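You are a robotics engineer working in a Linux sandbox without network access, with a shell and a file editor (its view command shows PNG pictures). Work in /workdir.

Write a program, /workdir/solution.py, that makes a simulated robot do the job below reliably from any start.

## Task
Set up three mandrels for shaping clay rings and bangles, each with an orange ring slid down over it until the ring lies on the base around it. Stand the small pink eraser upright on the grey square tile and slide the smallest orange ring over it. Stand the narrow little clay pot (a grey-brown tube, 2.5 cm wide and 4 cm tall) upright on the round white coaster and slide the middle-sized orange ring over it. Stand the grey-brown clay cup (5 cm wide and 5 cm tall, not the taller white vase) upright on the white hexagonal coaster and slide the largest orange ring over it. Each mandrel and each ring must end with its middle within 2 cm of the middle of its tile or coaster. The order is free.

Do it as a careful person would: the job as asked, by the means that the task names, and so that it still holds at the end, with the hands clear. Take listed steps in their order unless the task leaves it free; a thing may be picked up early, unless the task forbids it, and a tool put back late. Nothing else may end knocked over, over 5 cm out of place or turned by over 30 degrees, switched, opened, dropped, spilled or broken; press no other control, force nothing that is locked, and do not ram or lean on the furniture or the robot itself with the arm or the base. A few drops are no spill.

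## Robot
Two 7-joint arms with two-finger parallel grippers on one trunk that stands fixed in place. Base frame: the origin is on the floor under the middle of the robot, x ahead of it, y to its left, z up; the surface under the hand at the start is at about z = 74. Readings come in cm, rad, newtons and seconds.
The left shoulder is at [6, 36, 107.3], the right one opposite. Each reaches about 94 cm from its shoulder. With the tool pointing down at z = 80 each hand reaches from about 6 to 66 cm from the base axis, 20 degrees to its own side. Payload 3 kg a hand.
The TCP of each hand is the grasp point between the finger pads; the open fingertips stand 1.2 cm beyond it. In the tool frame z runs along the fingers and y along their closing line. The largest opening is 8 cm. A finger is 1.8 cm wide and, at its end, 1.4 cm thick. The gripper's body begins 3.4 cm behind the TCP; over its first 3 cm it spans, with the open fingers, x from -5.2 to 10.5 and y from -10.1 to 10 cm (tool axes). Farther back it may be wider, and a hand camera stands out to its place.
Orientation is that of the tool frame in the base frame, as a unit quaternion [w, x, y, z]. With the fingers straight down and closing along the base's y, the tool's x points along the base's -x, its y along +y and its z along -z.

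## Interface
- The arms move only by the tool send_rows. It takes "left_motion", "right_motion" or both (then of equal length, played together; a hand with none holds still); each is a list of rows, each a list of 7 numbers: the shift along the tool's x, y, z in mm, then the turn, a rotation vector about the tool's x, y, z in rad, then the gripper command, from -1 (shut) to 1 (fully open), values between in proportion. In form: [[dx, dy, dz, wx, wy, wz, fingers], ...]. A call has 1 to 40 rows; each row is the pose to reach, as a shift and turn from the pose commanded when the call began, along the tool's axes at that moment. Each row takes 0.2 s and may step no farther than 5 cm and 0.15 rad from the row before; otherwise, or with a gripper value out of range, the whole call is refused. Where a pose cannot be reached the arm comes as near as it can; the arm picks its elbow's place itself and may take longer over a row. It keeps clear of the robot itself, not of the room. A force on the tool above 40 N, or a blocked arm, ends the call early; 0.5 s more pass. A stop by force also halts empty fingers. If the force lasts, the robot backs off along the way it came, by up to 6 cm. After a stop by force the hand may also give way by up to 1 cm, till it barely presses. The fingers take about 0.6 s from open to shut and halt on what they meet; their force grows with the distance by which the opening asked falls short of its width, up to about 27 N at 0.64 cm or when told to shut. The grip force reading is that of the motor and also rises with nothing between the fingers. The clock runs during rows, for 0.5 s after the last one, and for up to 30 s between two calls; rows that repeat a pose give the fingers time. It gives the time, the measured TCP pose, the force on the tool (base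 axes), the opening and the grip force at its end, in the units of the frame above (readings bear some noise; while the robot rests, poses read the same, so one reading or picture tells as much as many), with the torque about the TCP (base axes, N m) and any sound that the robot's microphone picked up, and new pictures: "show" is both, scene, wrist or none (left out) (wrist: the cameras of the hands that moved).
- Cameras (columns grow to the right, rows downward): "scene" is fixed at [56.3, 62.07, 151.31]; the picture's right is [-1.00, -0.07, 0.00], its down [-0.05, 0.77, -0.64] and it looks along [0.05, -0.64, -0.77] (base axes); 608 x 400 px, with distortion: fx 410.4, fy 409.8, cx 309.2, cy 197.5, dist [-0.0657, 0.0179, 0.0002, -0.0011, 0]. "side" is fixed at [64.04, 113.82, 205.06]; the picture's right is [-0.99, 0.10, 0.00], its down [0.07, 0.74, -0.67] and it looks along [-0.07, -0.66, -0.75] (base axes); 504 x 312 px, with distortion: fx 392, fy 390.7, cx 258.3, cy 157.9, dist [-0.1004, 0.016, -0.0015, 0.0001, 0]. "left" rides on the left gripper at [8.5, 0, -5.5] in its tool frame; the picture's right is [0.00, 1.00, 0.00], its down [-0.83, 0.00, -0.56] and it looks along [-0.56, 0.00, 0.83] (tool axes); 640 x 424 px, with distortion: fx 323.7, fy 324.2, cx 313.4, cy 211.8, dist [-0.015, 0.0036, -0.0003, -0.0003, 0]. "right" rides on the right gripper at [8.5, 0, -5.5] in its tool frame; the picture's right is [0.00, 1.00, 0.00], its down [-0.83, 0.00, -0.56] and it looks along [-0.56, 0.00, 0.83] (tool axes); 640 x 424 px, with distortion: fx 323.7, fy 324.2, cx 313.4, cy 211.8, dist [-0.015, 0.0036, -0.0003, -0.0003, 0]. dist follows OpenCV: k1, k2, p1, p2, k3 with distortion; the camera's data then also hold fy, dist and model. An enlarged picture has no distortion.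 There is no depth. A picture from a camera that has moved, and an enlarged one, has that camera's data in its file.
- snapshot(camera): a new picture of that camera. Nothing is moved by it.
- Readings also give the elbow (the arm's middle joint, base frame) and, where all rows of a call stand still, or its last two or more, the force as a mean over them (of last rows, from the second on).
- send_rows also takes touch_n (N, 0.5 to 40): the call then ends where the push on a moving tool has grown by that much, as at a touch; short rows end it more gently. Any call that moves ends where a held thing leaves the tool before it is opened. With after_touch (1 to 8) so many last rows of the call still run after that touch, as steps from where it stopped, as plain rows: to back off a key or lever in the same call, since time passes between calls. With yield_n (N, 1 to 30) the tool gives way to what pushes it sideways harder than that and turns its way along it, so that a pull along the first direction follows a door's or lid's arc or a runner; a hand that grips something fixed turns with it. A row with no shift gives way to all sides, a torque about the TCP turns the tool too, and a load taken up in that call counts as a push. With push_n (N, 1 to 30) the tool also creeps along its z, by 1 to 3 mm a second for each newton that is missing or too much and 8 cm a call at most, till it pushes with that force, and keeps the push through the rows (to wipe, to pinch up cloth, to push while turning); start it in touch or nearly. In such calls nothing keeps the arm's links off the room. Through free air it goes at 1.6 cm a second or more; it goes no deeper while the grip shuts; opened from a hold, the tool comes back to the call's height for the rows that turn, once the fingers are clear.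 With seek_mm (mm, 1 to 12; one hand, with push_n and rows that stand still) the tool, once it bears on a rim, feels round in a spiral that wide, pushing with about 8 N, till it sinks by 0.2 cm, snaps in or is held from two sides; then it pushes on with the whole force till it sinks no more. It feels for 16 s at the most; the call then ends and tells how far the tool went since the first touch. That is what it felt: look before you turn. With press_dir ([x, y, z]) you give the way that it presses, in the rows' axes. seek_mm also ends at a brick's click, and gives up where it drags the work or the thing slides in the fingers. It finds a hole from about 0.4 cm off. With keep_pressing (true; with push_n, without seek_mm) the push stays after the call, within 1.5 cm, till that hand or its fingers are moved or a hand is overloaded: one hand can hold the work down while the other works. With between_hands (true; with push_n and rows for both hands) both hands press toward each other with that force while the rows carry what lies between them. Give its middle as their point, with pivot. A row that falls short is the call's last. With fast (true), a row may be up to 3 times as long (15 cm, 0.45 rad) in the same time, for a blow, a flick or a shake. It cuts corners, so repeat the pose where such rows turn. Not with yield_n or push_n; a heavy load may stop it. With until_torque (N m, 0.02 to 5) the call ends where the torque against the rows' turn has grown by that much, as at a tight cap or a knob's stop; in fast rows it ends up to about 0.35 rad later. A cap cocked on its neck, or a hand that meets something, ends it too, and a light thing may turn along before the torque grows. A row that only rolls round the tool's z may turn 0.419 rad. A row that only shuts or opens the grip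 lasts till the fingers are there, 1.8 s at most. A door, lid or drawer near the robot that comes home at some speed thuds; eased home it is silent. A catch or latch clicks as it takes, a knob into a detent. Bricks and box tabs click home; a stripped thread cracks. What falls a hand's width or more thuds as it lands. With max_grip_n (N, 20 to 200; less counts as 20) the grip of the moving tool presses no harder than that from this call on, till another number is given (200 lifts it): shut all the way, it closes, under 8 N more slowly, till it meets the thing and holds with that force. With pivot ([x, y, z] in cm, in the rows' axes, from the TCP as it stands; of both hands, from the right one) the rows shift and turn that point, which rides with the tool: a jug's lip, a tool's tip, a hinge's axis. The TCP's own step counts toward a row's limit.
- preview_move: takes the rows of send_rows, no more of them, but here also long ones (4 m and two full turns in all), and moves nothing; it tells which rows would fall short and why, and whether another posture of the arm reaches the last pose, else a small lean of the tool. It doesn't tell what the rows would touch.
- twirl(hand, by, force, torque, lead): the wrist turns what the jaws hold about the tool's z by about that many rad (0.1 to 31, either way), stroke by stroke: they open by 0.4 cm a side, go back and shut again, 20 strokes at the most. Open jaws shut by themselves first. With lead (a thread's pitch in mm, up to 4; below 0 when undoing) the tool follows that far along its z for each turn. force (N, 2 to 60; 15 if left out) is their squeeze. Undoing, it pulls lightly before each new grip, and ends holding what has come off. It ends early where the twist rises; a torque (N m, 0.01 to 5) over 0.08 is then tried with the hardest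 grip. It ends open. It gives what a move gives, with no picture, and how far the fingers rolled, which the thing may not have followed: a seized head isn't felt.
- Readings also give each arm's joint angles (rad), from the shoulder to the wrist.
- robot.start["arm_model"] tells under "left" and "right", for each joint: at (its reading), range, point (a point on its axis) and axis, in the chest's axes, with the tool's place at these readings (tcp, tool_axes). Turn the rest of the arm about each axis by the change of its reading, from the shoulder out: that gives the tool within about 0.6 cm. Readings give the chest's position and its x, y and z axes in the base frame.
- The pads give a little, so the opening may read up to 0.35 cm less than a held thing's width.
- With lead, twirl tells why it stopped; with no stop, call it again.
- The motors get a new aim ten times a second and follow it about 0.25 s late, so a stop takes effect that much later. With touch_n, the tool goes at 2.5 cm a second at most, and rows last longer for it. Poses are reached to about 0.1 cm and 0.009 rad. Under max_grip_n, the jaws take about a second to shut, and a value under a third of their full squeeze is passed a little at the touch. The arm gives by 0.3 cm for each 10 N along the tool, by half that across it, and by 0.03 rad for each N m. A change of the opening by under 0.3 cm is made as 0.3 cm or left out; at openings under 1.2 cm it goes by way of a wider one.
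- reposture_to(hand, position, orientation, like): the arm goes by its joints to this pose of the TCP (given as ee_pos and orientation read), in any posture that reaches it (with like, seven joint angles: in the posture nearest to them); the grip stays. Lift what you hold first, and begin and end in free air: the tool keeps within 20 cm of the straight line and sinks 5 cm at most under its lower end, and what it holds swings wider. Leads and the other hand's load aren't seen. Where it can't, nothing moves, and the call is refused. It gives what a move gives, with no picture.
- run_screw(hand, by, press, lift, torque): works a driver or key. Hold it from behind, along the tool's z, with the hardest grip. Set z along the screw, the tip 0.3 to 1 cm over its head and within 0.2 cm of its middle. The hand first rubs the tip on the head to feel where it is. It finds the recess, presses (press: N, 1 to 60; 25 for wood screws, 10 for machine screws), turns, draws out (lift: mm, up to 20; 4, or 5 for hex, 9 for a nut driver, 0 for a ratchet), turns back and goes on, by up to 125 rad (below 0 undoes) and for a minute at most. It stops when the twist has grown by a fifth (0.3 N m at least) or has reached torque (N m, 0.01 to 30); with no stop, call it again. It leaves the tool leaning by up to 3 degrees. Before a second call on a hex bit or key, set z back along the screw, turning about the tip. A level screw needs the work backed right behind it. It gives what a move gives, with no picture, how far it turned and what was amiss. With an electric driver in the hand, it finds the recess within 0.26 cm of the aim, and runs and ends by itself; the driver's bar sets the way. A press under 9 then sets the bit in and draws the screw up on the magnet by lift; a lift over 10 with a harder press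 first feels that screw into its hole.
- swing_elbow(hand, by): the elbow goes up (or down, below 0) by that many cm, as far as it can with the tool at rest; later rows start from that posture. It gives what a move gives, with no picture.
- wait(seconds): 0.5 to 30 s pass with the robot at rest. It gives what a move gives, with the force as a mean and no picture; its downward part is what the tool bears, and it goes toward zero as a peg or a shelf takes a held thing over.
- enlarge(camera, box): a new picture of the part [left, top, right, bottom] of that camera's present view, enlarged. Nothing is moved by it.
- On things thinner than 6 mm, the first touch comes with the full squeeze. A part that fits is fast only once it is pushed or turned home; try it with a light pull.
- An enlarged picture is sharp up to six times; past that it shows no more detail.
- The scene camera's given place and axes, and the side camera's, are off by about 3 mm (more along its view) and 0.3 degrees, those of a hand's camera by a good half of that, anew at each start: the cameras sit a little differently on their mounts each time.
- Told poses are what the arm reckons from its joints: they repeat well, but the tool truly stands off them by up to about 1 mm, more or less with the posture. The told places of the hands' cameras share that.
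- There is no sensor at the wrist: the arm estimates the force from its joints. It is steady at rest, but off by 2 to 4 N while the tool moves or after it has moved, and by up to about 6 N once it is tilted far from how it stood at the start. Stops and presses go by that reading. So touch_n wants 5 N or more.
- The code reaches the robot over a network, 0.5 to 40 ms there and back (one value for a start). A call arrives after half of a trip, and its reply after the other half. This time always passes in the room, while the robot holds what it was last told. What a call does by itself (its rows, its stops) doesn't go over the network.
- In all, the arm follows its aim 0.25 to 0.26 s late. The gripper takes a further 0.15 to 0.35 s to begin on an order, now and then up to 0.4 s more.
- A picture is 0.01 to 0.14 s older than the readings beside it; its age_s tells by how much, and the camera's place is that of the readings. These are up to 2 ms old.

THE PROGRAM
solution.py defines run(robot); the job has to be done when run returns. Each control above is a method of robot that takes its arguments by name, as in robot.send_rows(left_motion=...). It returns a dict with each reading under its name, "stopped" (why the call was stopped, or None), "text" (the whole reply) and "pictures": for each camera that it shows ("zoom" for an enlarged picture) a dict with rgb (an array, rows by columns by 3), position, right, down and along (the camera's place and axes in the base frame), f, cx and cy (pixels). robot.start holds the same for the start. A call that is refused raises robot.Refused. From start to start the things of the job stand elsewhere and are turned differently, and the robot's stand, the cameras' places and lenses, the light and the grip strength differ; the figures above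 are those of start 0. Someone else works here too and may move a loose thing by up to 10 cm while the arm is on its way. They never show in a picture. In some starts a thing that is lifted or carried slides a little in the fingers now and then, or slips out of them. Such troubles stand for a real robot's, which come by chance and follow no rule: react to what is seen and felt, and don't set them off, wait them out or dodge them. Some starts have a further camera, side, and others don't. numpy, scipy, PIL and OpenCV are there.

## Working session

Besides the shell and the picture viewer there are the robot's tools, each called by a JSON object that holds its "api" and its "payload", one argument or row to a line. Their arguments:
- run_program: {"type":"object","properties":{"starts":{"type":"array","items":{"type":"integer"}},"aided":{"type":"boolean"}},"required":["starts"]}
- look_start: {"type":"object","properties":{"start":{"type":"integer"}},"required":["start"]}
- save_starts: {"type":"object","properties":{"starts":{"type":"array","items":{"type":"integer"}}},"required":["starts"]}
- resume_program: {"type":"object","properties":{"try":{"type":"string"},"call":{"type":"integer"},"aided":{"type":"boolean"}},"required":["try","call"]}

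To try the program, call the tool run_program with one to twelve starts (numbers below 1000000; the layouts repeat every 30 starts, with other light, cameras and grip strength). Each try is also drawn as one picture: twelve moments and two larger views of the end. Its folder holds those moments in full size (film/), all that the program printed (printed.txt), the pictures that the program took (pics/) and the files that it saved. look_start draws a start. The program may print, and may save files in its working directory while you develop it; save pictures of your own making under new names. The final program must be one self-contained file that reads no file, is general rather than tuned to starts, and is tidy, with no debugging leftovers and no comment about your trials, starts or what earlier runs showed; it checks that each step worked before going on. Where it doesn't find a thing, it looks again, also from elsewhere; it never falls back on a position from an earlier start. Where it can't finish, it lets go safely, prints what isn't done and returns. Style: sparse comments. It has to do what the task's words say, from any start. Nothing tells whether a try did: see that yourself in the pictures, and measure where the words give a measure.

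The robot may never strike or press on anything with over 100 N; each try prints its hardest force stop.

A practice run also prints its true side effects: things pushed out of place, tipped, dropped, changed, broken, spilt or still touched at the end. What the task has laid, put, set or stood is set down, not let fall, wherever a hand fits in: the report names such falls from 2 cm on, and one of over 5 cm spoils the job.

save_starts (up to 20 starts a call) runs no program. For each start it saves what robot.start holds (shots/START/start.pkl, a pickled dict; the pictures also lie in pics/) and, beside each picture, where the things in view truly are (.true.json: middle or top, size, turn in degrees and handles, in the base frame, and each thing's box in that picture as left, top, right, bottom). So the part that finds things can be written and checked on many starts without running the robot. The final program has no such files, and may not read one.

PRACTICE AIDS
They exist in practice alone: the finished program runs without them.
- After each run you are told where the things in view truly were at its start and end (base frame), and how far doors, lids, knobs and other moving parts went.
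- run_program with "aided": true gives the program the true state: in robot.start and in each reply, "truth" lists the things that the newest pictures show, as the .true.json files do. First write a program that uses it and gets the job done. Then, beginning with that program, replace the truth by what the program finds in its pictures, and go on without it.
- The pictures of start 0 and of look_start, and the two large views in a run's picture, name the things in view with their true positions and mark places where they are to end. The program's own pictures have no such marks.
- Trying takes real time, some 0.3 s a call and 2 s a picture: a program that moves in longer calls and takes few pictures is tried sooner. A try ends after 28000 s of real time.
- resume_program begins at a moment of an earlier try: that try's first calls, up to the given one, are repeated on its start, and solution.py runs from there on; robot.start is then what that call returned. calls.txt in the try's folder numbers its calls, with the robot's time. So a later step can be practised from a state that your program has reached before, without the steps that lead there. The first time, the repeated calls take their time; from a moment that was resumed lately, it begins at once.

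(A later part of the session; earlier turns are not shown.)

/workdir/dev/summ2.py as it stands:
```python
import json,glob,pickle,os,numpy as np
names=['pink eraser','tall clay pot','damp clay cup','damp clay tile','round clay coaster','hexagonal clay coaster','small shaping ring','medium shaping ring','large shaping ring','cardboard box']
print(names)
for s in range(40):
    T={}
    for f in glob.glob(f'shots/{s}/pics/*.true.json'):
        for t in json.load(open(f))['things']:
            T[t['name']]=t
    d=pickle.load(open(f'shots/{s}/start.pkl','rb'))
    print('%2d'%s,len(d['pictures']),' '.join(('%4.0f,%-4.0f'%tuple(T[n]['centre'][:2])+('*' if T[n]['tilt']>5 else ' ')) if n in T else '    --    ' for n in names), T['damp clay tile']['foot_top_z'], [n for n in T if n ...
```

```bash
cd /workdir; ls dev runs | head -80; cat dev/base.py; cat dev/truth.py; cat dev/st1.py; cat dev/st2.py; cat dev/edge.py; cat solution.py
```

```text
dev:
D0.pkl
D12.pkl
D13.pkl
D16.pkl
D25.pkl
D26.pkl
D29.pkl
D4.pkl
D5.pkl
D7.pkl
D8.pkl
D9.pkl
__pycache__
base.py
edge.py
m1.png
m2.png
m3.png
ml.py
mont.py
st1.py
st2.py
summ.py
summ.txt
summ2.py
truth.py
vis.py

runs:
003_start2
004_start1
005_start0
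005_start12
005_start13
005_start16
005_start25
005_start26
005_start29
005_start4
005_start5
005_start7
005_start8
005_start9
006_start30
006_start37
006_start38
006_start39
006_start42
006_start43
006_start55
006_start59
import numpy as np, pickle, time, os
from scipy.spatial.transform import Rotation as Rot

def quat(q): return Rot.from_quat([q[1],q[2],q[3],q[0]]).as_matrix()
DOWN=np.diag([-1.,1,-1])
def ori(yaw=0,tilt=0,roll=0):
    # tilt>0: camera side goes up
    return Rot.from_euler('z',yaw,degrees=True).as_matrix()@DOWN@Rot.from_euler('y',tilt,degrees=True).as_matrix()@Rot.from_euler('x',roll,degrees=True).as_matrix()
class Bot:
    def __init__(s,robot):
        s.r=robot; s.st=dict(robot.start); s.grip={'left':1.,'right':1.}; s.log=[]; s.txt=[]
    def upd(s,rep):
        s.st.update({k:v for k,v in rep.items() if k!='pictures'}); return rep
    def pose(s,h): return np.array(s.st[h+'_ee_pos']),quat(s.st[h+'_orientation'])
    def move(s,goals,step=3.,turn=.12,**kw):
        n=1;D={}
        for h,(p,R) in goals.items():
            p0,R0=s.pose(h); d=R0.T@(np.array(p,float)-p0); w=Rot.from_matrix(R0.T@R).as_rotvec()
            n=max(n,int(np.ceil(np.linalg.norm(d)/step)),int(np.ceil(np.linalg.norm(w)/turn))); D[h]=(d,w)
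        n=min(n,39)
        a={h+'_motion':[[*map(float,d*10*min(i,n)/n),*map(float,w*min(i,n)/n),s.grip[h]] for i in range(1,n+2)] for h,(d,w) in D.items()}
        rep=s.upd(s.r.send_rows(**a,**kw))
        for h,(p,R) in goals.items():
            p1,R1=s.pose(h)
            s.txt.append(('move',h,np.round(p,1),np.round(p1-p,2),rep['stopped'],s.st[h+'_joint angles']))
        return rep
    def snap(s,cam,tag=''):
        rep=s.r.snapshot(camera=cam); p=rep['pictures'][cam]
        s.log.append(dict(tag=tag,cam=cam,pic=p,st={k:v for k,v in s.st.items() if k!='arm_model'},truth=rep.get('truth'))); return p
    def zoom(s,cam,box,tag=''):
        rep=s.r.enlarge(camera=cam,box=[int(b) for b in box]); p=rep['pictures']['zoom']
        s.log.append(dict(tag=tag,cam=cam+'z',pic=p,st={k:v for k,v in s.st.items() if k!='arm_model'},truth=rep.get('truth'))); return p
    def save(s): open('log.txt','w').write('\n'.join(map(str,s.txt))); pickle.dump(s.log,open('log.pkl','wb'))
def project(c,P):
    d=np.array(P,float)-c['position']; z=d@c['along']
    return np.stack([c['cx']+c['f']*(d@c['right'])/z,c['cy']+c.get('fy',c['f'])*(d@c['down'])/z],-1)
import json,glob,numpy as np
NAMES={'eraser':'pink eraser','pot':'tall clay pot','cup':'damp clay cup','tile':'damp clay tile','round':'round clay coaster','hex':'hexagonal clay coaster','small':'small shaping ring','middle':'medium shaping ring','large':'large shaping ring'}
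def truth(s):
    T={}
    for k in (s%30,s%30+30):
        for f in glob.glob(f'/workdir/shots/{k}/pics/*.true.json'):
            for t in json.load(open(f))['things']: T.setdefault(t['name'],t)
    return T
def offset(s):
    T=truth(s)
    for n,c in (('near side flap',(53.9,-22.6)),('cardboard box',(54.9,-32.7)),('ball stylus',(52.1,24.2)),('clay chiminea',(36.5,18.5)),('front end flap',(41.8,-34.1)),('far side flap',(55.8,-40.7)),('back end flap',(69.2,-31.1)),('yellow slip cup',(38.5,-22.1))):
        if n in T: return np.round(np.array(T[n]['centre'][:2])-c,1)
import sys,time; sys.path.insert(0,'dev')
from vis import *; from truth import *
from scipy import ndimage as ni
from scipy.spatial.transform import Rotation as Rot
TABLE=74.
def quat(q): return Rot.from_quat([q[1],q[2],q[3],q[0]]).as_matrix()
class View:
    def __init__(s,pic,tcp=None,R=None,width=8):
        s.K=np.array([[pic['f'],0,pic['cx']],[0,pic.get('fy',pic['f']),pic['cy']],[0,0,1]])
        s.rgb=pic['rgb']
        if 'dist' in pic: s.rgb=cv2.undistort(s.rgb,s.K,np.array(pic['dist'],float))
        s.eye=np.array(pic['position']); s.R=np.array([pic['right'],pic['down'],pic['along']])
        s.ok=np.ones(s.rgb.shape[:2],np.uint8)
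        if tcp is not None:
            for sg in (-1,1):
                for (y0,y1,z0,z1) in [((-.15,1.65),(-.15,1.65),1.4,-.7),((.7,1.7),(1.2,2.9),-.5,-2.4),((.7,2.9),(.7,2.9),-2.2,-3.6)]:
                    P=np.array([[x,sg*(width/2+y),z] for x in (-1.25,1.25) for ys,z in ((y0,z0),(y1,z1)) for y in ys])
                    cv2.fillConvexPoly(s.ok,cv2.convexHull(s.project(tcp+P@R.T).astype(np.int32)),0)
    def project(s,P):
        q=(P-s.eye)@(s.K@s.R).T; return q[...,:2]/np.maximum(q[...,2:],1e-3)
    def H(s,z):
        M=s.K@s.R; return np.column_stack([M[:,0],M[:,1],M[:,2]*z-M@s.eye])
def load(run):
    L=pickle.load(open(run+'/log.pkl','rb'))
    return [View(l['pic'],np.array(l['st'][l['cam']+'_ee_pos']),quat(l['st'][l['cam']+'_orientation']),l['st'][l['cam']+'_width']) for l in L if l['tag']=='top']
def feat(v):
    im=np.log(cv2.resize(v.rgb.astype(np.float32),None,fx=.5,fy=.5,interpolation=cv2.INTER_AREA)+10)
    ok=cv2.erode(v.ok,np.ones((3,3)))[::2,::2].astype(np.float32)
    im=cv2.GaussianBlur(im,(0,0),.6)
    g=im.mean(-1); c=im[...,0]-im[...,2]
    bl=lambda a,s:cv2.GaussianBlur(a*ok,(0,0),s)/(cv2.GaussianBlur(ok,(0,0),s)+1e-3)
    hp=g-bl(g,2.5)
    hp=hp/np.sqrt(bl(hp*hp,2.5)+.012**2)
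    c=c-np.median(c); g=g-np.median(g)
    return np.dstack([hp*ok,c,g,ok]).astype(np.float32)
S=np.array([[.5,0,-.25],[0,.5,-.25],[0,0,1]])
def sgm(C,p1,p2):
    out=np.zeros_like(C)
    for ax in (0,1):
        A=np.moveaxis(C,ax,0); O=np.moveaxis(out,ax,0)
        for order in (range(len(A)),range(len(A)-1,-1,-1)):
            prev=None
            for i in order:
                if prev is None: cur=A[i].copy()
                else:
                    m=prev.min(-1,keepdims=True)
                    b=np.minimum(prev,m+p2)
                    b[:,1:]=np.minimum(b[:,1:],prev[:,:-1]+p1); b[:,:-1]=np.minimum(b[:,:-1],prev[:,1:]+p1)
                    cur=A[i]+b-m
                O[i]+=cur; prev=cur
    return out
def depth(i,V,F):
    v=V[i]; h=v.eye[2]
    zs=h-1/np.linspace(1/(h-TABLE+1),1/(h-TABLE-20),90)
    nb=sorted((j for j in range(len(V)) if j!=i),key=lambda j:np.linalg.norm(V[j].eye-v.eye))[:5]
    f=F[i]; Hh,W=f.shape[:2]
    C=np.zeros((len(zs),Hh,W),np.float32)
    for k,z in enumerate(zs):
        Hi=np.linalg.inv(S@v.H(z)); a=np.full((Hh,W),.75,np.float32); b=a.copy()
        for j in nb:
            w=cv2.warpPerspective(F[j],S@V[j].H(z)@Hi,(W,Hh),flags=cv2.INTER_LINEAR|cv2.WARP_INVERSE_MAP)
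            d=cv2.absdiff(w,f)
            c=np.minimum(d[...,0],1.5)*.8+np.minimum(d[...,1]*1.5,.4)
            c=np.where(w[...,3]*f[...,3]>.99,c,np.float32(.75))
            c=cv2.blur(c,(5,5))
            b=np.minimum(b,np.maximum(a,c)); a=np.minimum(a,c)
        C[k]=(a+b)/2
    C=np.ascontiguousarray(C.transpose(1,2,0))
    A=sgm(C,.08,1.2)
    k=A.argmin(-1); c=np.take_along_axis(C,k[...,None],-1)[...,0]
    return zs[k],c
if __name__=='__main__':
    s=int(sys.argv[1]); V=load(f'runs/005_start{s}'); F=[feat(v) for v in V]
    t=time.time(); D=[depth(i,V,F) for i in range(len(V))]; print(time.time()-t)
    pickle.dump(D,open(f'dev/D{s}.pkl','wb'))
    ims=[]
    for v,(z,c) in zip(V,D):
        im=cv2.applyColorMap(np.clip((z-73)*12,0,255).astype(np.uint8),cv2.COLORMAP_TURBO); im[c>.62]=0
        ims.append(np.hstack([cv2.resize(v.rgb*v.ok[...,None],(320,212))[:,:,::-1],im]))
    cv2.imwrite('dev/m1.png',np.vstack([np.hstack(ims[i:i+3]) for i in range(0,len(ims),3)]))
import sys,time,os; sys.path.insert(0,'dev')
from st1 import *
def fuse(V,D,lo,shape,cell=.5):
    pts=[]
    for i,(v,(z,c)) in enumerate(zip(V,D)):
        r,cc=np.nonzero(c<.62)
        ray=np.column_stack([cc*2+.5,r*2+.5,np.ones(len(r))])@np.linalg.inv(v.K@v.R).T
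        P=v.eye+ray*((z[r,cc]-v.eye[2])/ray[:,2])[:,None]
        agree=np.zeros(len(P)); through=np.zeros(len(P))
        for j,(w,(z2,c2)) in enumerate(zip(V,D)):
            if j==i: continue
            u=np.round((w.project(P)-.5)/2).astype(int)
            ok=(u[:,0]>=0)&(u[:,0]<z2.shape[1])&(u[:,1]>=0)&(u[:,1]<z2.shape[0])
            u[~ok]=0
            ok&=c2[u[:,1],u[:,0]]<.62
            dz=z2[u[:,1],u[:,0]]-P[:,2]
            agree+=ok&(abs(dz)<.7); through+=ok&(dz<-1.5)
        pts.append(P[(agree>=2)&(through<=agree*.7)|(agree==1)&(through==0)&(P[:,2]>84)])
    P=np.vstack(pts)
    ij=np.floor((P[:,:2]-lo)/cell).astype(int); ok=((ij>=0)&(ij<shape)).all(1); ij=ij[ok]; P=P[ok]
    k=np.clip(((P[:,2]-73)/.5).astype(int),0,45)
    vol=np.zeros((*shape,46),np.float32); np.add.at(vol,(ij[:,0],ij[:,1],k),1)
    dense=ni.uniform_filter(vol,(3,3,3))*27
    occ=(vol>0)&(dense>=14)
    Hm=np.where(occ.any(-1),73.25+.5*(45-occ[...,::-1].argmax(-1)),0)
    return Hm
ims=[]
for s in [0,4,5,7,8,9,12,13,16,25,26,29]:
    V=load(f'runs/005_start{s}')
    if not os.path.exists(f'dev/D{s}.pkl'):
        F=[feat(v) for v in V]; pickle.dump([depth(i,V,F) for i in range(len(V))],open(f'dev/D{s}.pkl','wb'))
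    D=pickle.load(open(f'dev/D{s}.pkl','rb')); o=offset(s)
    lo=np.array([20+o[0],-52]); Hm=fuse(V,D,lo,(116,210))
    im=cv2.applyColorMap(np.clip((Hm-73)*12,0,255).astype(np.uint8),cv2.COLORMAP_TURBO); im[Hm==0]=0
    im=cv2.resize(im,None,fx=3,fy=3,interpolation=cv2.INTER_NEAREST)
    px=lambda p:(int((p[1]-lo[1])*6),int((p[0]-lo[0])*6))
    T=truth(s)
    for n in NAMES.values(): cv2.circle(im,px(T[n]['centre']),int(T[n]['size'][0]*3),(255,255,255),1)
    a=np.array([.994,.11]);b=np.array([-.11,.994]);p=np.array([54.1,-26.1])+o
    cv2.polylines(im,[np.array([px(p+a*i*12+b*j*6.7) for i,j in((-1,0),(-1,1),(1,1),(1,0))])],True,(0,0,0),1)
    cv2.putText(im,str(s),(5,20),0,.7,(255,255,255),2); ims.append(im)
cv2.imwrite('dev/m1.png',np.vstack([np.hstack(ims[i:i+3]) for i in range(0,len(ims),3)]))
import sys; sys.path.insert(0,'dev')
from vis import *; from truth import *
from scipy import ndimage as ni
def far_edge(cams):
    xs=np.arange(45,110,.2); ys=np.arange(-40,50,.25)
    X,Y=np.meshgrid(xs,ys,indexing='ij')
    P=np.stack([X,Y,X*0+74],-1)
    G=[];O=[]
    for c in cams:
        m=project(c,P).astype(np.float32)
        H,W=c['rgb'].shape[:2]
        ok=(m[...,0]>2)&(m[...,0]<W-3)&(m[...,1]>2)&(m[...,1]<H-3)
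        ok&=~((m[...,1]>285)&(abs(m[...,0]-320)>95))
        im=np.log(cv2.remap(c['rgb'].astype(np.float32),m[...,0],m[...,1],cv2.INTER_LINEAR)+12)
        im=cv2.GaussianBlur(im,(0,0),sigmaX=6,sigmaY=.8)
        g=np.pad(im[4:]-im[:-4],((2,2),(0,0),(0,0)))
        ok=ni.binary_erosion(ok,iterations=4)
        G.append(g);O.append(ok)
    G=np.concatenate(G,1);O=np.concatenate(O,1)
    red=G[...,0]-G[...,2]
    n=O.sum(1)+60
    return xs,(np.clip(-red,-.06,.06)*O).sum(1)/n,(np.clip(-G.mean(-1),-.25,.25)*O).sum(1)/n
from scipy.signal import find_peaks
for s in range(40):
    d=pickle.load(open(f'shots/{s}/start.pkl','rb'))
    xs,a,b=far_edge([d['pictures']['left'],d['pictures']['right']])
    out=[]
    for q in (a,b,a*4+b):
        k,_=find_peaks(q,distance=8); k=k[np.argsort(-q[k])][:2]
        out.append([(round(float(xs[i]-70-offset(s)[0]),1),round(float(q[i]),3)) for i in k])
    print(s,out)
import numpy as np, pickle, time, os
from scipy.spatial.transform import Rotation as Rot

def quat(q): return Rot.from_quat([q[1],q[2],q[3],q[0]]).as_matrix()
DOWN=np.diag([-1.,1,-1])
def ori(yaw=0,tilt=0,roll=0):
    # tilt>0: camera side goes up
    return Rot.from_euler('z',yaw,degrees=True).as_matrix()@DOWN@Rot.from_euler('y',tilt,degrees=True).as_matrix()@Rot.from_euler('x',roll,degrees=True).as_matrix()
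class Bot:
    def __init__(s,robot):
        s.r=robot; s.st=dict(robot.start); s.grip={'left':1.,'right':1.}; s.log=[]; s.txt=[]
    def upd(s,rep):
        s.st.update({k:v for k,v in rep.items() if k!='pictures'}); return rep
    def pose(s,h): return np.array(s.st[h+'_ee_pos']),quat(s.st[h+'_orientation'])
    def move(s,goals,step=3.,turn=.12,**kw):
        n=1;D={}
        for h,(p,R) in goals.items():
            p0,R0=s.pose(h); d=R0.T@(np.array(p,float)-p0); w=Rot.from_matrix(R0.T@R).as_rotvec()
            n=max(n,int(np.ceil(np.linalg.norm(d)/step)),int(np.ceil(np.linalg.norm(w)/turn))); D[h]=(d,w)
        n=min(n,39)
        a={h+'_motion':[[*map(float,d*10*min(i,n)/n),*map(float,w*min(i,n)/n),s.grip[h]] for i in range(1,n+2)] for h,(d,w) in D.items()}
        rep=s.upd(s.r.send_rows(**a,**kw))
        for h,(p,R) in goals.items():
            p1,R1=s.pose(h)
            s.txt.append(('move',h,np.round(p,1),np.round(p1-p,2),rep['stopped'],s.st[h+'_joint angles']))
        return rep
    def snap(s,cam,tag=''):
        rep=s.r.snapshot(camera=cam); p=rep['pictures'][cam]
        s.log.append(dict(tag=tag,cam=cam,pic=p,st={k:v for k,v in s.st.items() if k!='arm_model'},truth=rep.get('truth'))); return p
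    def zoom(s,cam,box,tag=''):
        rep=s.r.enlarge(camera=cam,box=[int(b) for b in box]); p=rep['pictures']['zoom']
        s.log.append(dict(tag=tag,cam=cam+'z',pic=p,st={k:v for k,v in s.st.items() if k!='arm_model'},truth=rep.get('truth'))); return p
    def save(s): open('log.txt','w').write('\n'.join(map(str,s.txt))); pickle.dump(s.log,open('log.pkl','wb'))
def project(c,P):
    d=np.array(P,float)-c['position']; z=d@c['along']
    return np.stack([c['cx']+c['f']*(d@c['right'])/z,c['cy']+c.get('fy',c['f'])*(d@c['down'])/z],-1)
import sys; sys.path.insert(0,'/workdir/dev')
def run(robot):
    import truth, re
    s=int(re.findall(r'start(\d+)',os.getcwd())[0])
    E=70+truth.offset(s)[0]
    b=Bot(robot)
    for c,p in robot.start['pictures'].items(): b.log.append(dict(tag='start',cam=c,pic=p,st={k:v for k,v in b.st.items() if k not in('pictures',)}))
    def go(x,yl,yr,yaw,tl): b.move({'left':([x,yl,104],ori(-yaw,tl)),'right':([x,yr,104],ori(yaw,tl))},step=4.5,turn=.14)
    for x,tl,ys in [(E-29,34,[(33,-9),(20,-21),(6,-33)]),(E-18,26,[(9,-28),(23,-15),(36,-3)])]:
        for yl,yr in ys:
            go(x,yl,yr,0,tl); b.snap('left','top');b.snap('right','top')
    go(E-18,30,-15,0,0); go(E-18,30,-15,90,0); go(E-18,30,-15,179.9,0)
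    for yl,yr in [(31,-8),(17,-19),(4,-31)]:
        go(E-14,yl,yr,179.9,34); b.snap('left','top');b.snap('right','top')
    if s==42:
        r=robot.preview_move(left_motion=[[0,0,50,0,0,0,1],[300,0,300,0,0,0,1],[600,0,300,0,0,0,1]]); b.txt.append({k:v for k,v in r.items()})
        r=robot.preview_move(left_motion=[[0,0,50,0,0,0,1],[0,0,60,0,0,0,1]]); b.txt.append({k:v for k,v in r.items()})
    b.save()
```

```bash
cd /workdir; tail -30 runs/006_start42/log.txt | cut -c1-900; cat dev/ml.py; cat dev/vis.py
```

```text
('move', 'left', array([ 36.,  33., 104.]), array([-0.04, -0.01,  0.03]), None, [0.063, -0.33, 0.007, 2.471, 0.044, 1.593, 0.056])
('move', 'right', array([ 36.,  -9., 104.]), array([-0.11,  0.02, -0.02]), None, [0.304, -0.099, 0.272, 2.241, 0.326, 1.518, 0.461])
('move', 'left', array([ 36.,  20., 104.]), array([ 0.08,  0.03, -0.07]), None, [0.194, -0.243, 0.166, 2.389, 0.229, 1.56, 0.276])
('move', 'right', array([ 36., -21., 104.]), array([ 0.02, -0.04, -0.07]), None, [0.195, -0.253, 0.141, 2.402, 0.218, 1.564, 0.258])
('move', 'left', array([ 36.,   6., 104.]), array([-0.01, -0.05, -0.01]), None, [0.312, -0.047, 0.312, 2.187, 0.347, 1.506, 0.513])
('move', 'right', array([ 36., -33., 104.]), array([ 0.1 ,  0.06, -0.01]), None, [0.075, -0.326, 0.0, 2.468, 0.04, 1.592, 0.059])
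('move', 'left', array([ 47.,   9., 104.]), array([-0.01,  0.  ,  0.01]), None, [0.255, 0.105, 0.253, 1.986, 0.188, 1.461, 0.452])
('move', 'right', array([ 47., -28., 104.]), array([-0.11, -0.1 ,  0.02]), None, [0.11, -0.08, 0.047, 2.201, 0.072, 1.475, 0.129])
('move', 'left', array([ 47.,  23., 104.]), array([ 0.01, -0.01, -0.04]), None, [0.126, -0.047, 0.129, 2.166, 0.117, 1.468, 0.215])
('move', 'right', array([ 47., -15., 104.]), array([ 0.07,  0.01, -0.07]), None, [0.229, 0.024, 0.173, 2.082, 0.171, 1.452, 0.353])
('move', 'left', array([ 47.,  36., 104.]), array([ 0.05,  0.05, -0.07]), None, [0.002, -0.101, -0.003, 2.225, 0.0, 1.464, -0.003])
('move', 'right', array([ 47.,  -3., 104.]), array([-0.01, -0.02, -0.02]), None, [0.337, 0.199, 0.267, 1.869, 0.202, 1.464, 0.548])
('move', 'left', array([ 47.,  30., 104.]), array([ 0.  , -0.08,  0.05]), None, [0.063, -0.367, 0.08, 2.539, 0.035, 0.972, 0.122])
('move', 'right', array([ 47., -15., 104.]), array([-0.01,  0.01, -0.03]), None, [0.267, -0.229, 0.199, 2.405, 0.056, 0.958, 0.426])
('move', 'left', array([ 47.,  30., 104.]), array([-0.01, -0.01, -0.01]), None, [0.3, -0.37, -0.15, 2.541, -0.065, 0.969, -1.379])
('move', 'right', array([ 47., -15., 104.]), array([ 0.  ,  0.01, -0.01]), None, [0.419, -0.222, 0.052, 2.403, 0.014, 0.962, -1.107])
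('move', 'left', array([ 47.,  30., 104.]), array([-0.01,  0.09, -0.06]), None, [0.541, -0.396, -0.384, 2.541, -0.178, 0.976, -2.854])
('move', 'right', array([ 47., -15., 104.]), array([0.01, 0.04, 0.06]), None, [0.571, -0.225, -0.093, 2.403, -0.03, 0.958, -2.641])
('move', 'left', array([ 51.,  31., 104.]), array([ 0.  , -0.09,  0.06]), None, [0.276, -0.417, -0.25, 2.796, -0.599, 0.192, -2.569])
('move', 'right', array([ 51.,  -8., 104.]), array([-0.01, -0.03, -0.06]), None, [0.412, -0.162, 0.15, 2.487, -0.773, 0.41, -1.918])
('move', 'left', array([ 51.,  17., 104.]), array([-0.02,  0.  , -0.02]), None, [0.264, -0.297, 0.108, 2.656, -0.689, 0.281, -2.147])
('move', 'right', array([ 51., -19., 104.]), array([ 0.  , -0.04, -0.03]), None, [0.358, -0.314, -0.035, 2.676, -0.737, 0.284, -2.159])
('move', 'left', array([ 51.,   4., 104.]), array([-0.01,  0.04, -0.07]), None, [0.314, -0.098, 0.323, 2.405, -0.778, 0.456, -1.854])
('move', 'right', array([ 51., -31., 104.]), array([-0.07, -0.04, -0.01]), None, [0.34, -0.424, -0.332, 2.791, -0.7, 0.202, -2.494])
{'stopped': None, 'text': 'left hand would fall short: row 2, 3 (row 2: the arm is stretched; short by 2.5 cm and 0.0 rad; no clear posture reaches the last pose from here)', 'left hand would fall short': 'row 2, 3 (row 2: the arm is stretched; short by 2.5 cm and 0.0 rad; no clear posture reaches the last pose from here)', 'pictures': {}}
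{'stopped': None, 'text': 'every row is in reach', 'every row is in reach': '', 'pictures': {}}
import sys,pickle,cv2,numpy as np
L=pickle.load(open(sys.argv[1]+'/log.pkl','rb'))
idx=[int(a) for a in sys.argv[3:]] or range(len(L))
ims=[]
for i in idx:
    im=cv2.resize(L[i]['pic']['rgb'][:,:,::-1],(640,424)).copy(); cv2.putText(im,f"{i} {L[i]['tag']} {L[i]['cam']}",(5,20),0,.6,(0,255,0),2); ims.append(im)
while len(ims)%3: ims.append(ims[0]*0)
cv2.imwrite(sys.argv[2],np.vstack([np.hstack(ims[i:i+3]) for i in range(0,len(ims),3)]))
import numpy as np,cv2,pickle,sys
def project(c,P):
    d=np.asarray(P,float)-c['position']; z=d@c['along']
    x=(d@c['right'])/z; y=(d@c['down'])/z
    k=c.get('dist')
    if k is not None:
        r=x*x+y*y; g=1+k[0]*r+k[1]*r*r
        x,y=x*g+2*k[2]*x*y+k[3]*(r+2*x*x),y*g+k[2]*(r+2*y*y)+2*k[3]*x*y
    return np.stack([c['cx']+c['f']*x,c['cy']+c.get('fy',c['f'])*y],-1)
def plane(c,o,a,b,W,H,s):
    u,v=np.meshgrid((np.arange(W*s)/s-W/2),(np.arange(H*s)/s-H/2))
    P=np.array(o,float)+u[...,None]*np.array(a)+v[...,None]*np.array(b)
    m=project(c,P).astype(np.float32)
    im=cv2.remap(c['rgb'][:,:,::-1],m[...,0],m[...,1],cv2.INTER_CUBIC)
    return im
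def grid(im,W,H,s):
    im=im.copy()
    for i in range(-W//2,W//2+1):
        for j in range(-H//2,H//2+1):
            cv2.circle(im,(int((i+W/2)*s),int((j+H/2)*s)),2 if i%5==0 and j%5==0 else 1,(0,255,0) if (i or j) else (0,0,255),-1)
    return im
```

```bash
cd /workdir; python3 dev/ml.py runs/006_start42 dev/m1.png 4 5 6 7 8 9 10 11 12 13 14 15 16 17 18 19 20 21; python3 -c "
import cv2
im=cv2.imread('dev/m1.png'); print(im.shape); cv2.imwrite('dev/m1.png',cv2.resize(im,None,fx=.75,fy=.75,interpolation=cv2.INTER_AREA))"; python3 dev/summ2.py | cut -c1-260
```

```text
(2544, 1920, 3)
['pink eraser', 'tall clay pot', 'damp clay cup', 'damp clay tile', 'round clay coaster', 'hexagonal clay coaster', 'small shaping ring', 'medium shaping ring', 'large shaping ring', 'cardboard box']
 0 4   46,-6      48,16      55,-11     69,-3      58,6       69,8       71,15      71,22      69,32      60,-28   [74.0, 74.7] []
 1 4   44,-18     37,9       31,-11     58,-9      53,0       63,0       66,10      66,18      64,27      55,-33   [74.0, 74.7] ['ball stylus']
 2 4   44,-18     37,9       31,-11     58,-9      53,0       63,0       66,10      66,18      64,27      55,-33   [74.0, 74.7] ['clay crumb']
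 3 4   44,-18     37,9       31,-11     58,-9      53,0       63,0       66,10      66,18      64,27      55,-33   [74.0, 74.7] []
 4 4   37,-20     50,15      41,-6      71,-6      63,6       76,6       78,17      76,23      74,32        --     [74.0, 74.7] ['clay chiminea', 'emery cloth', 'sanding sponge', 'ball stylus']
 5 4   68,-13     28,20      31,-11     57,-14     53,0       63,0       68,10      66,19      64,27        --     [74.0, 74.7] ['clay crumb']
 6 4   52,-2      51,19      41,-1      70,-1      63,10      77,10      77,21      74,29      74,37        --     [74.0, 74.7] ['clay chiminea', 'sanding sponge', 'paper towel', 'clay pinch bowl', 'clay stopper']
 7 4   54,-34     56,15      42,-6      67,-10     68,6       81,1       82,-8      82,16      82,30      70,-28   [74.0, 74.7] ['clay chiminea', 'steel modelling tool']
 8 4   54,-9      39,20      31,-1      61,-2      53,10      63,10      65,18      66,28      64,37      55,-23   [74.0, 74.7] ['ball stylus']
 9 4   44,-31     51,8       41,-11     76,-11     63,0       73,0       73,11      77,19      74,27      65,-33   [74.0, 74.7] ['ball stylus']
10 4   49,-14     43,10      34,-32     57,-16     53,0       64,1       66,10      65,16      65,24      55,-33   [74.0, 74.7] []
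11 4   59,-20     41,7       31,-11     67,-16     54,1       63,0       65,7       64,19      64,27      55,-33   [74.0, 74.7] []
12 4   31,-29     32,9       26,-11     58,-18     48,0       45,-17     61,10      61,18      60,26        --     [74.0, 74.7] ['sandpaper', 'ball stylus']
13 4   36,-33     44,7       49,-16     60,-16     53,0       67,-4      61,4       67,6       65,19      55,-33   [74.0, 74.7] ['clay chiminea']
14 4   44,-18     37,9       31,-11     58,-9      53,0       63,0       66,10      66,18      64,27      55,-33   [74.0, 74.7] ['ball stylus']
15 4   64,-16     41,10      28,-29     56,-16     53,0       63,-3      63,13      68,19      64,27      55,-33   [74.0, 74.7] []
16 4   46,-6      38,12      30,-11     49,-17     48,0       59,-6      59,5       59,19      59,27        --     [74.0, 74.7] ['sandpaper', 'ball stylus', 'steel modelling tool']
17 4   55,-20     49,10      40,-31     66,-16     58,0       68,2       68,10      69,18      69,27        --     [74.0, 74.7] ['clay chiminea', 'ball stylus', 'steel modelling tool', 'paper towel']
18 4   59,-12     28,25      31,-6      58,-4      53,6       66,5       64,14      66,23      64,32        --     [74.0, 74.7] ['clay chiminea', 'ball stylus', 'emery cloth']
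19 4   51,-13     48,14      38,-35     64,-12     58,0       70,0       71,11      70,18      69,27      60,-33   [74.0, 74.7] ['ball stylus']
20 4   31,-3      46,12      36,-6      67,-9      61,2       72,6       71,15      69,24      69,32      60,-28   [74.0, 74.7] []
21 4   36,-34     41,9       31,-11     61,-12     53,-2      66,-1      66,10      67,16      64,27      55,-33   [74.0, 74.7] []
22 4   55,-15     47,7       36,-11     65,-18     58,0       72,-4      68,12      72,19      69,27      60,-33   [74.0, 74.7] []
23 4   50,-16     43,10      31,-11     64,-14     53,0       63,-2      66,6       56,35      67,18      55,-33   [74.0, 74.7] []
24 4   22,-18     32,14      26,-6      51,-10     48,6       58,5       58,14      50,39      59,32        --     [74.0, 74.7] ['ball stylus', 'clay crumb', 'maroon paint brush']
25 4   73,-11     45,15      36,-25     64,-13     58,6       67,5       69,-4      72,22      69,32        --     [74.0, 74.7] ['clay chiminea', 'steel modelling tool', 'paper towel']
26 4   40,-8      32,19      26,-1      52,1       48,10      58,10      61,20      61,28      59,37      50,-23   [74.0, 74.7] ['rubber stamp', 'maroon paint brush', 'ball stylus']
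27 4   30,-26     41,17      31,-1      63,-1      54,9       65,12      65,22      66,28      66,36      55,-23   [74.0, 74.7] ['ball stylus']
28 4   61,-5      46,19      36,-1      70,-2      58,10      68,10      72,19      71,26      69,37        --     [74.0, 74.7] ['yellow slip cup', 'round sponge', 'clay chiminea', 'green clay shaper']
29 4   64,-16     37,9       30,-28     57,-18     53,0       63,0       66,10      68,20      64,27        --     [74.0, 74.7] ['ball stylus', 'sandpaper']
30 4   46,-6      48,16      55,-11     69,-3      58,6       69,8       71,15      71,22      69,32        --     [74.0, 74.7] ['rubber stamp', 'ball stylus', 'pink sponge']
31 4   44,-18     37,9       31,-11     58,-9      53,0       63,0       66,10      66,18      64,27      55,-33   [74.0, 74.7] []
32 4   44,-18     37,9       31,-11     58,-9      53,0       63,0       66,10      66,18      64,27        --     [74.0, 74.7] ['rubber stamp', 'ball stylus', 'maroon paint brush', 'clay crumb']
33 4   44,-18     37,9       31,-11     58,-9      53,0       63,0       66,10      66,18      64,27      55,-33   [74.0, 74.7] ['ball stylus']
34 4   37,-20     50,15      41,-6      71,-6      63,6       76,6       78,17      76,23      74,32        --     [74.0, 74.7] ['yellow slip cup', 'round sponge', 'green clay shaper']
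35 4   68,-13     28,20      31,-11     57,-14     53,0       63,0       68,10      66,19      64,27      55,-33   [74.0, 74.7] ['ball stylus']
36 4   52,-2      51,19      41,-1      70,-1      63,10      77,10      77,21      74,29      74,37      65,-23   [74.0, 74.7] ['clay chiminea']
37 4   54,-34     56,15      42,-6      67,-10     68,6       81,1       82,-8      82,16      82,30      70,-28   [74.0, 74.7] []
38 4   54,-9      39,20      31,-1      61,-2      53,10      63,10      65,18      66,28      64,37      55,-23   [74.0, 74.7] ['clay chiminea']
39 4   44,-31     51,8       41,-11     76,-11     63,0       73,0       73,11      77,19      74,27      65,-33   [74.0, 74.7] []
```

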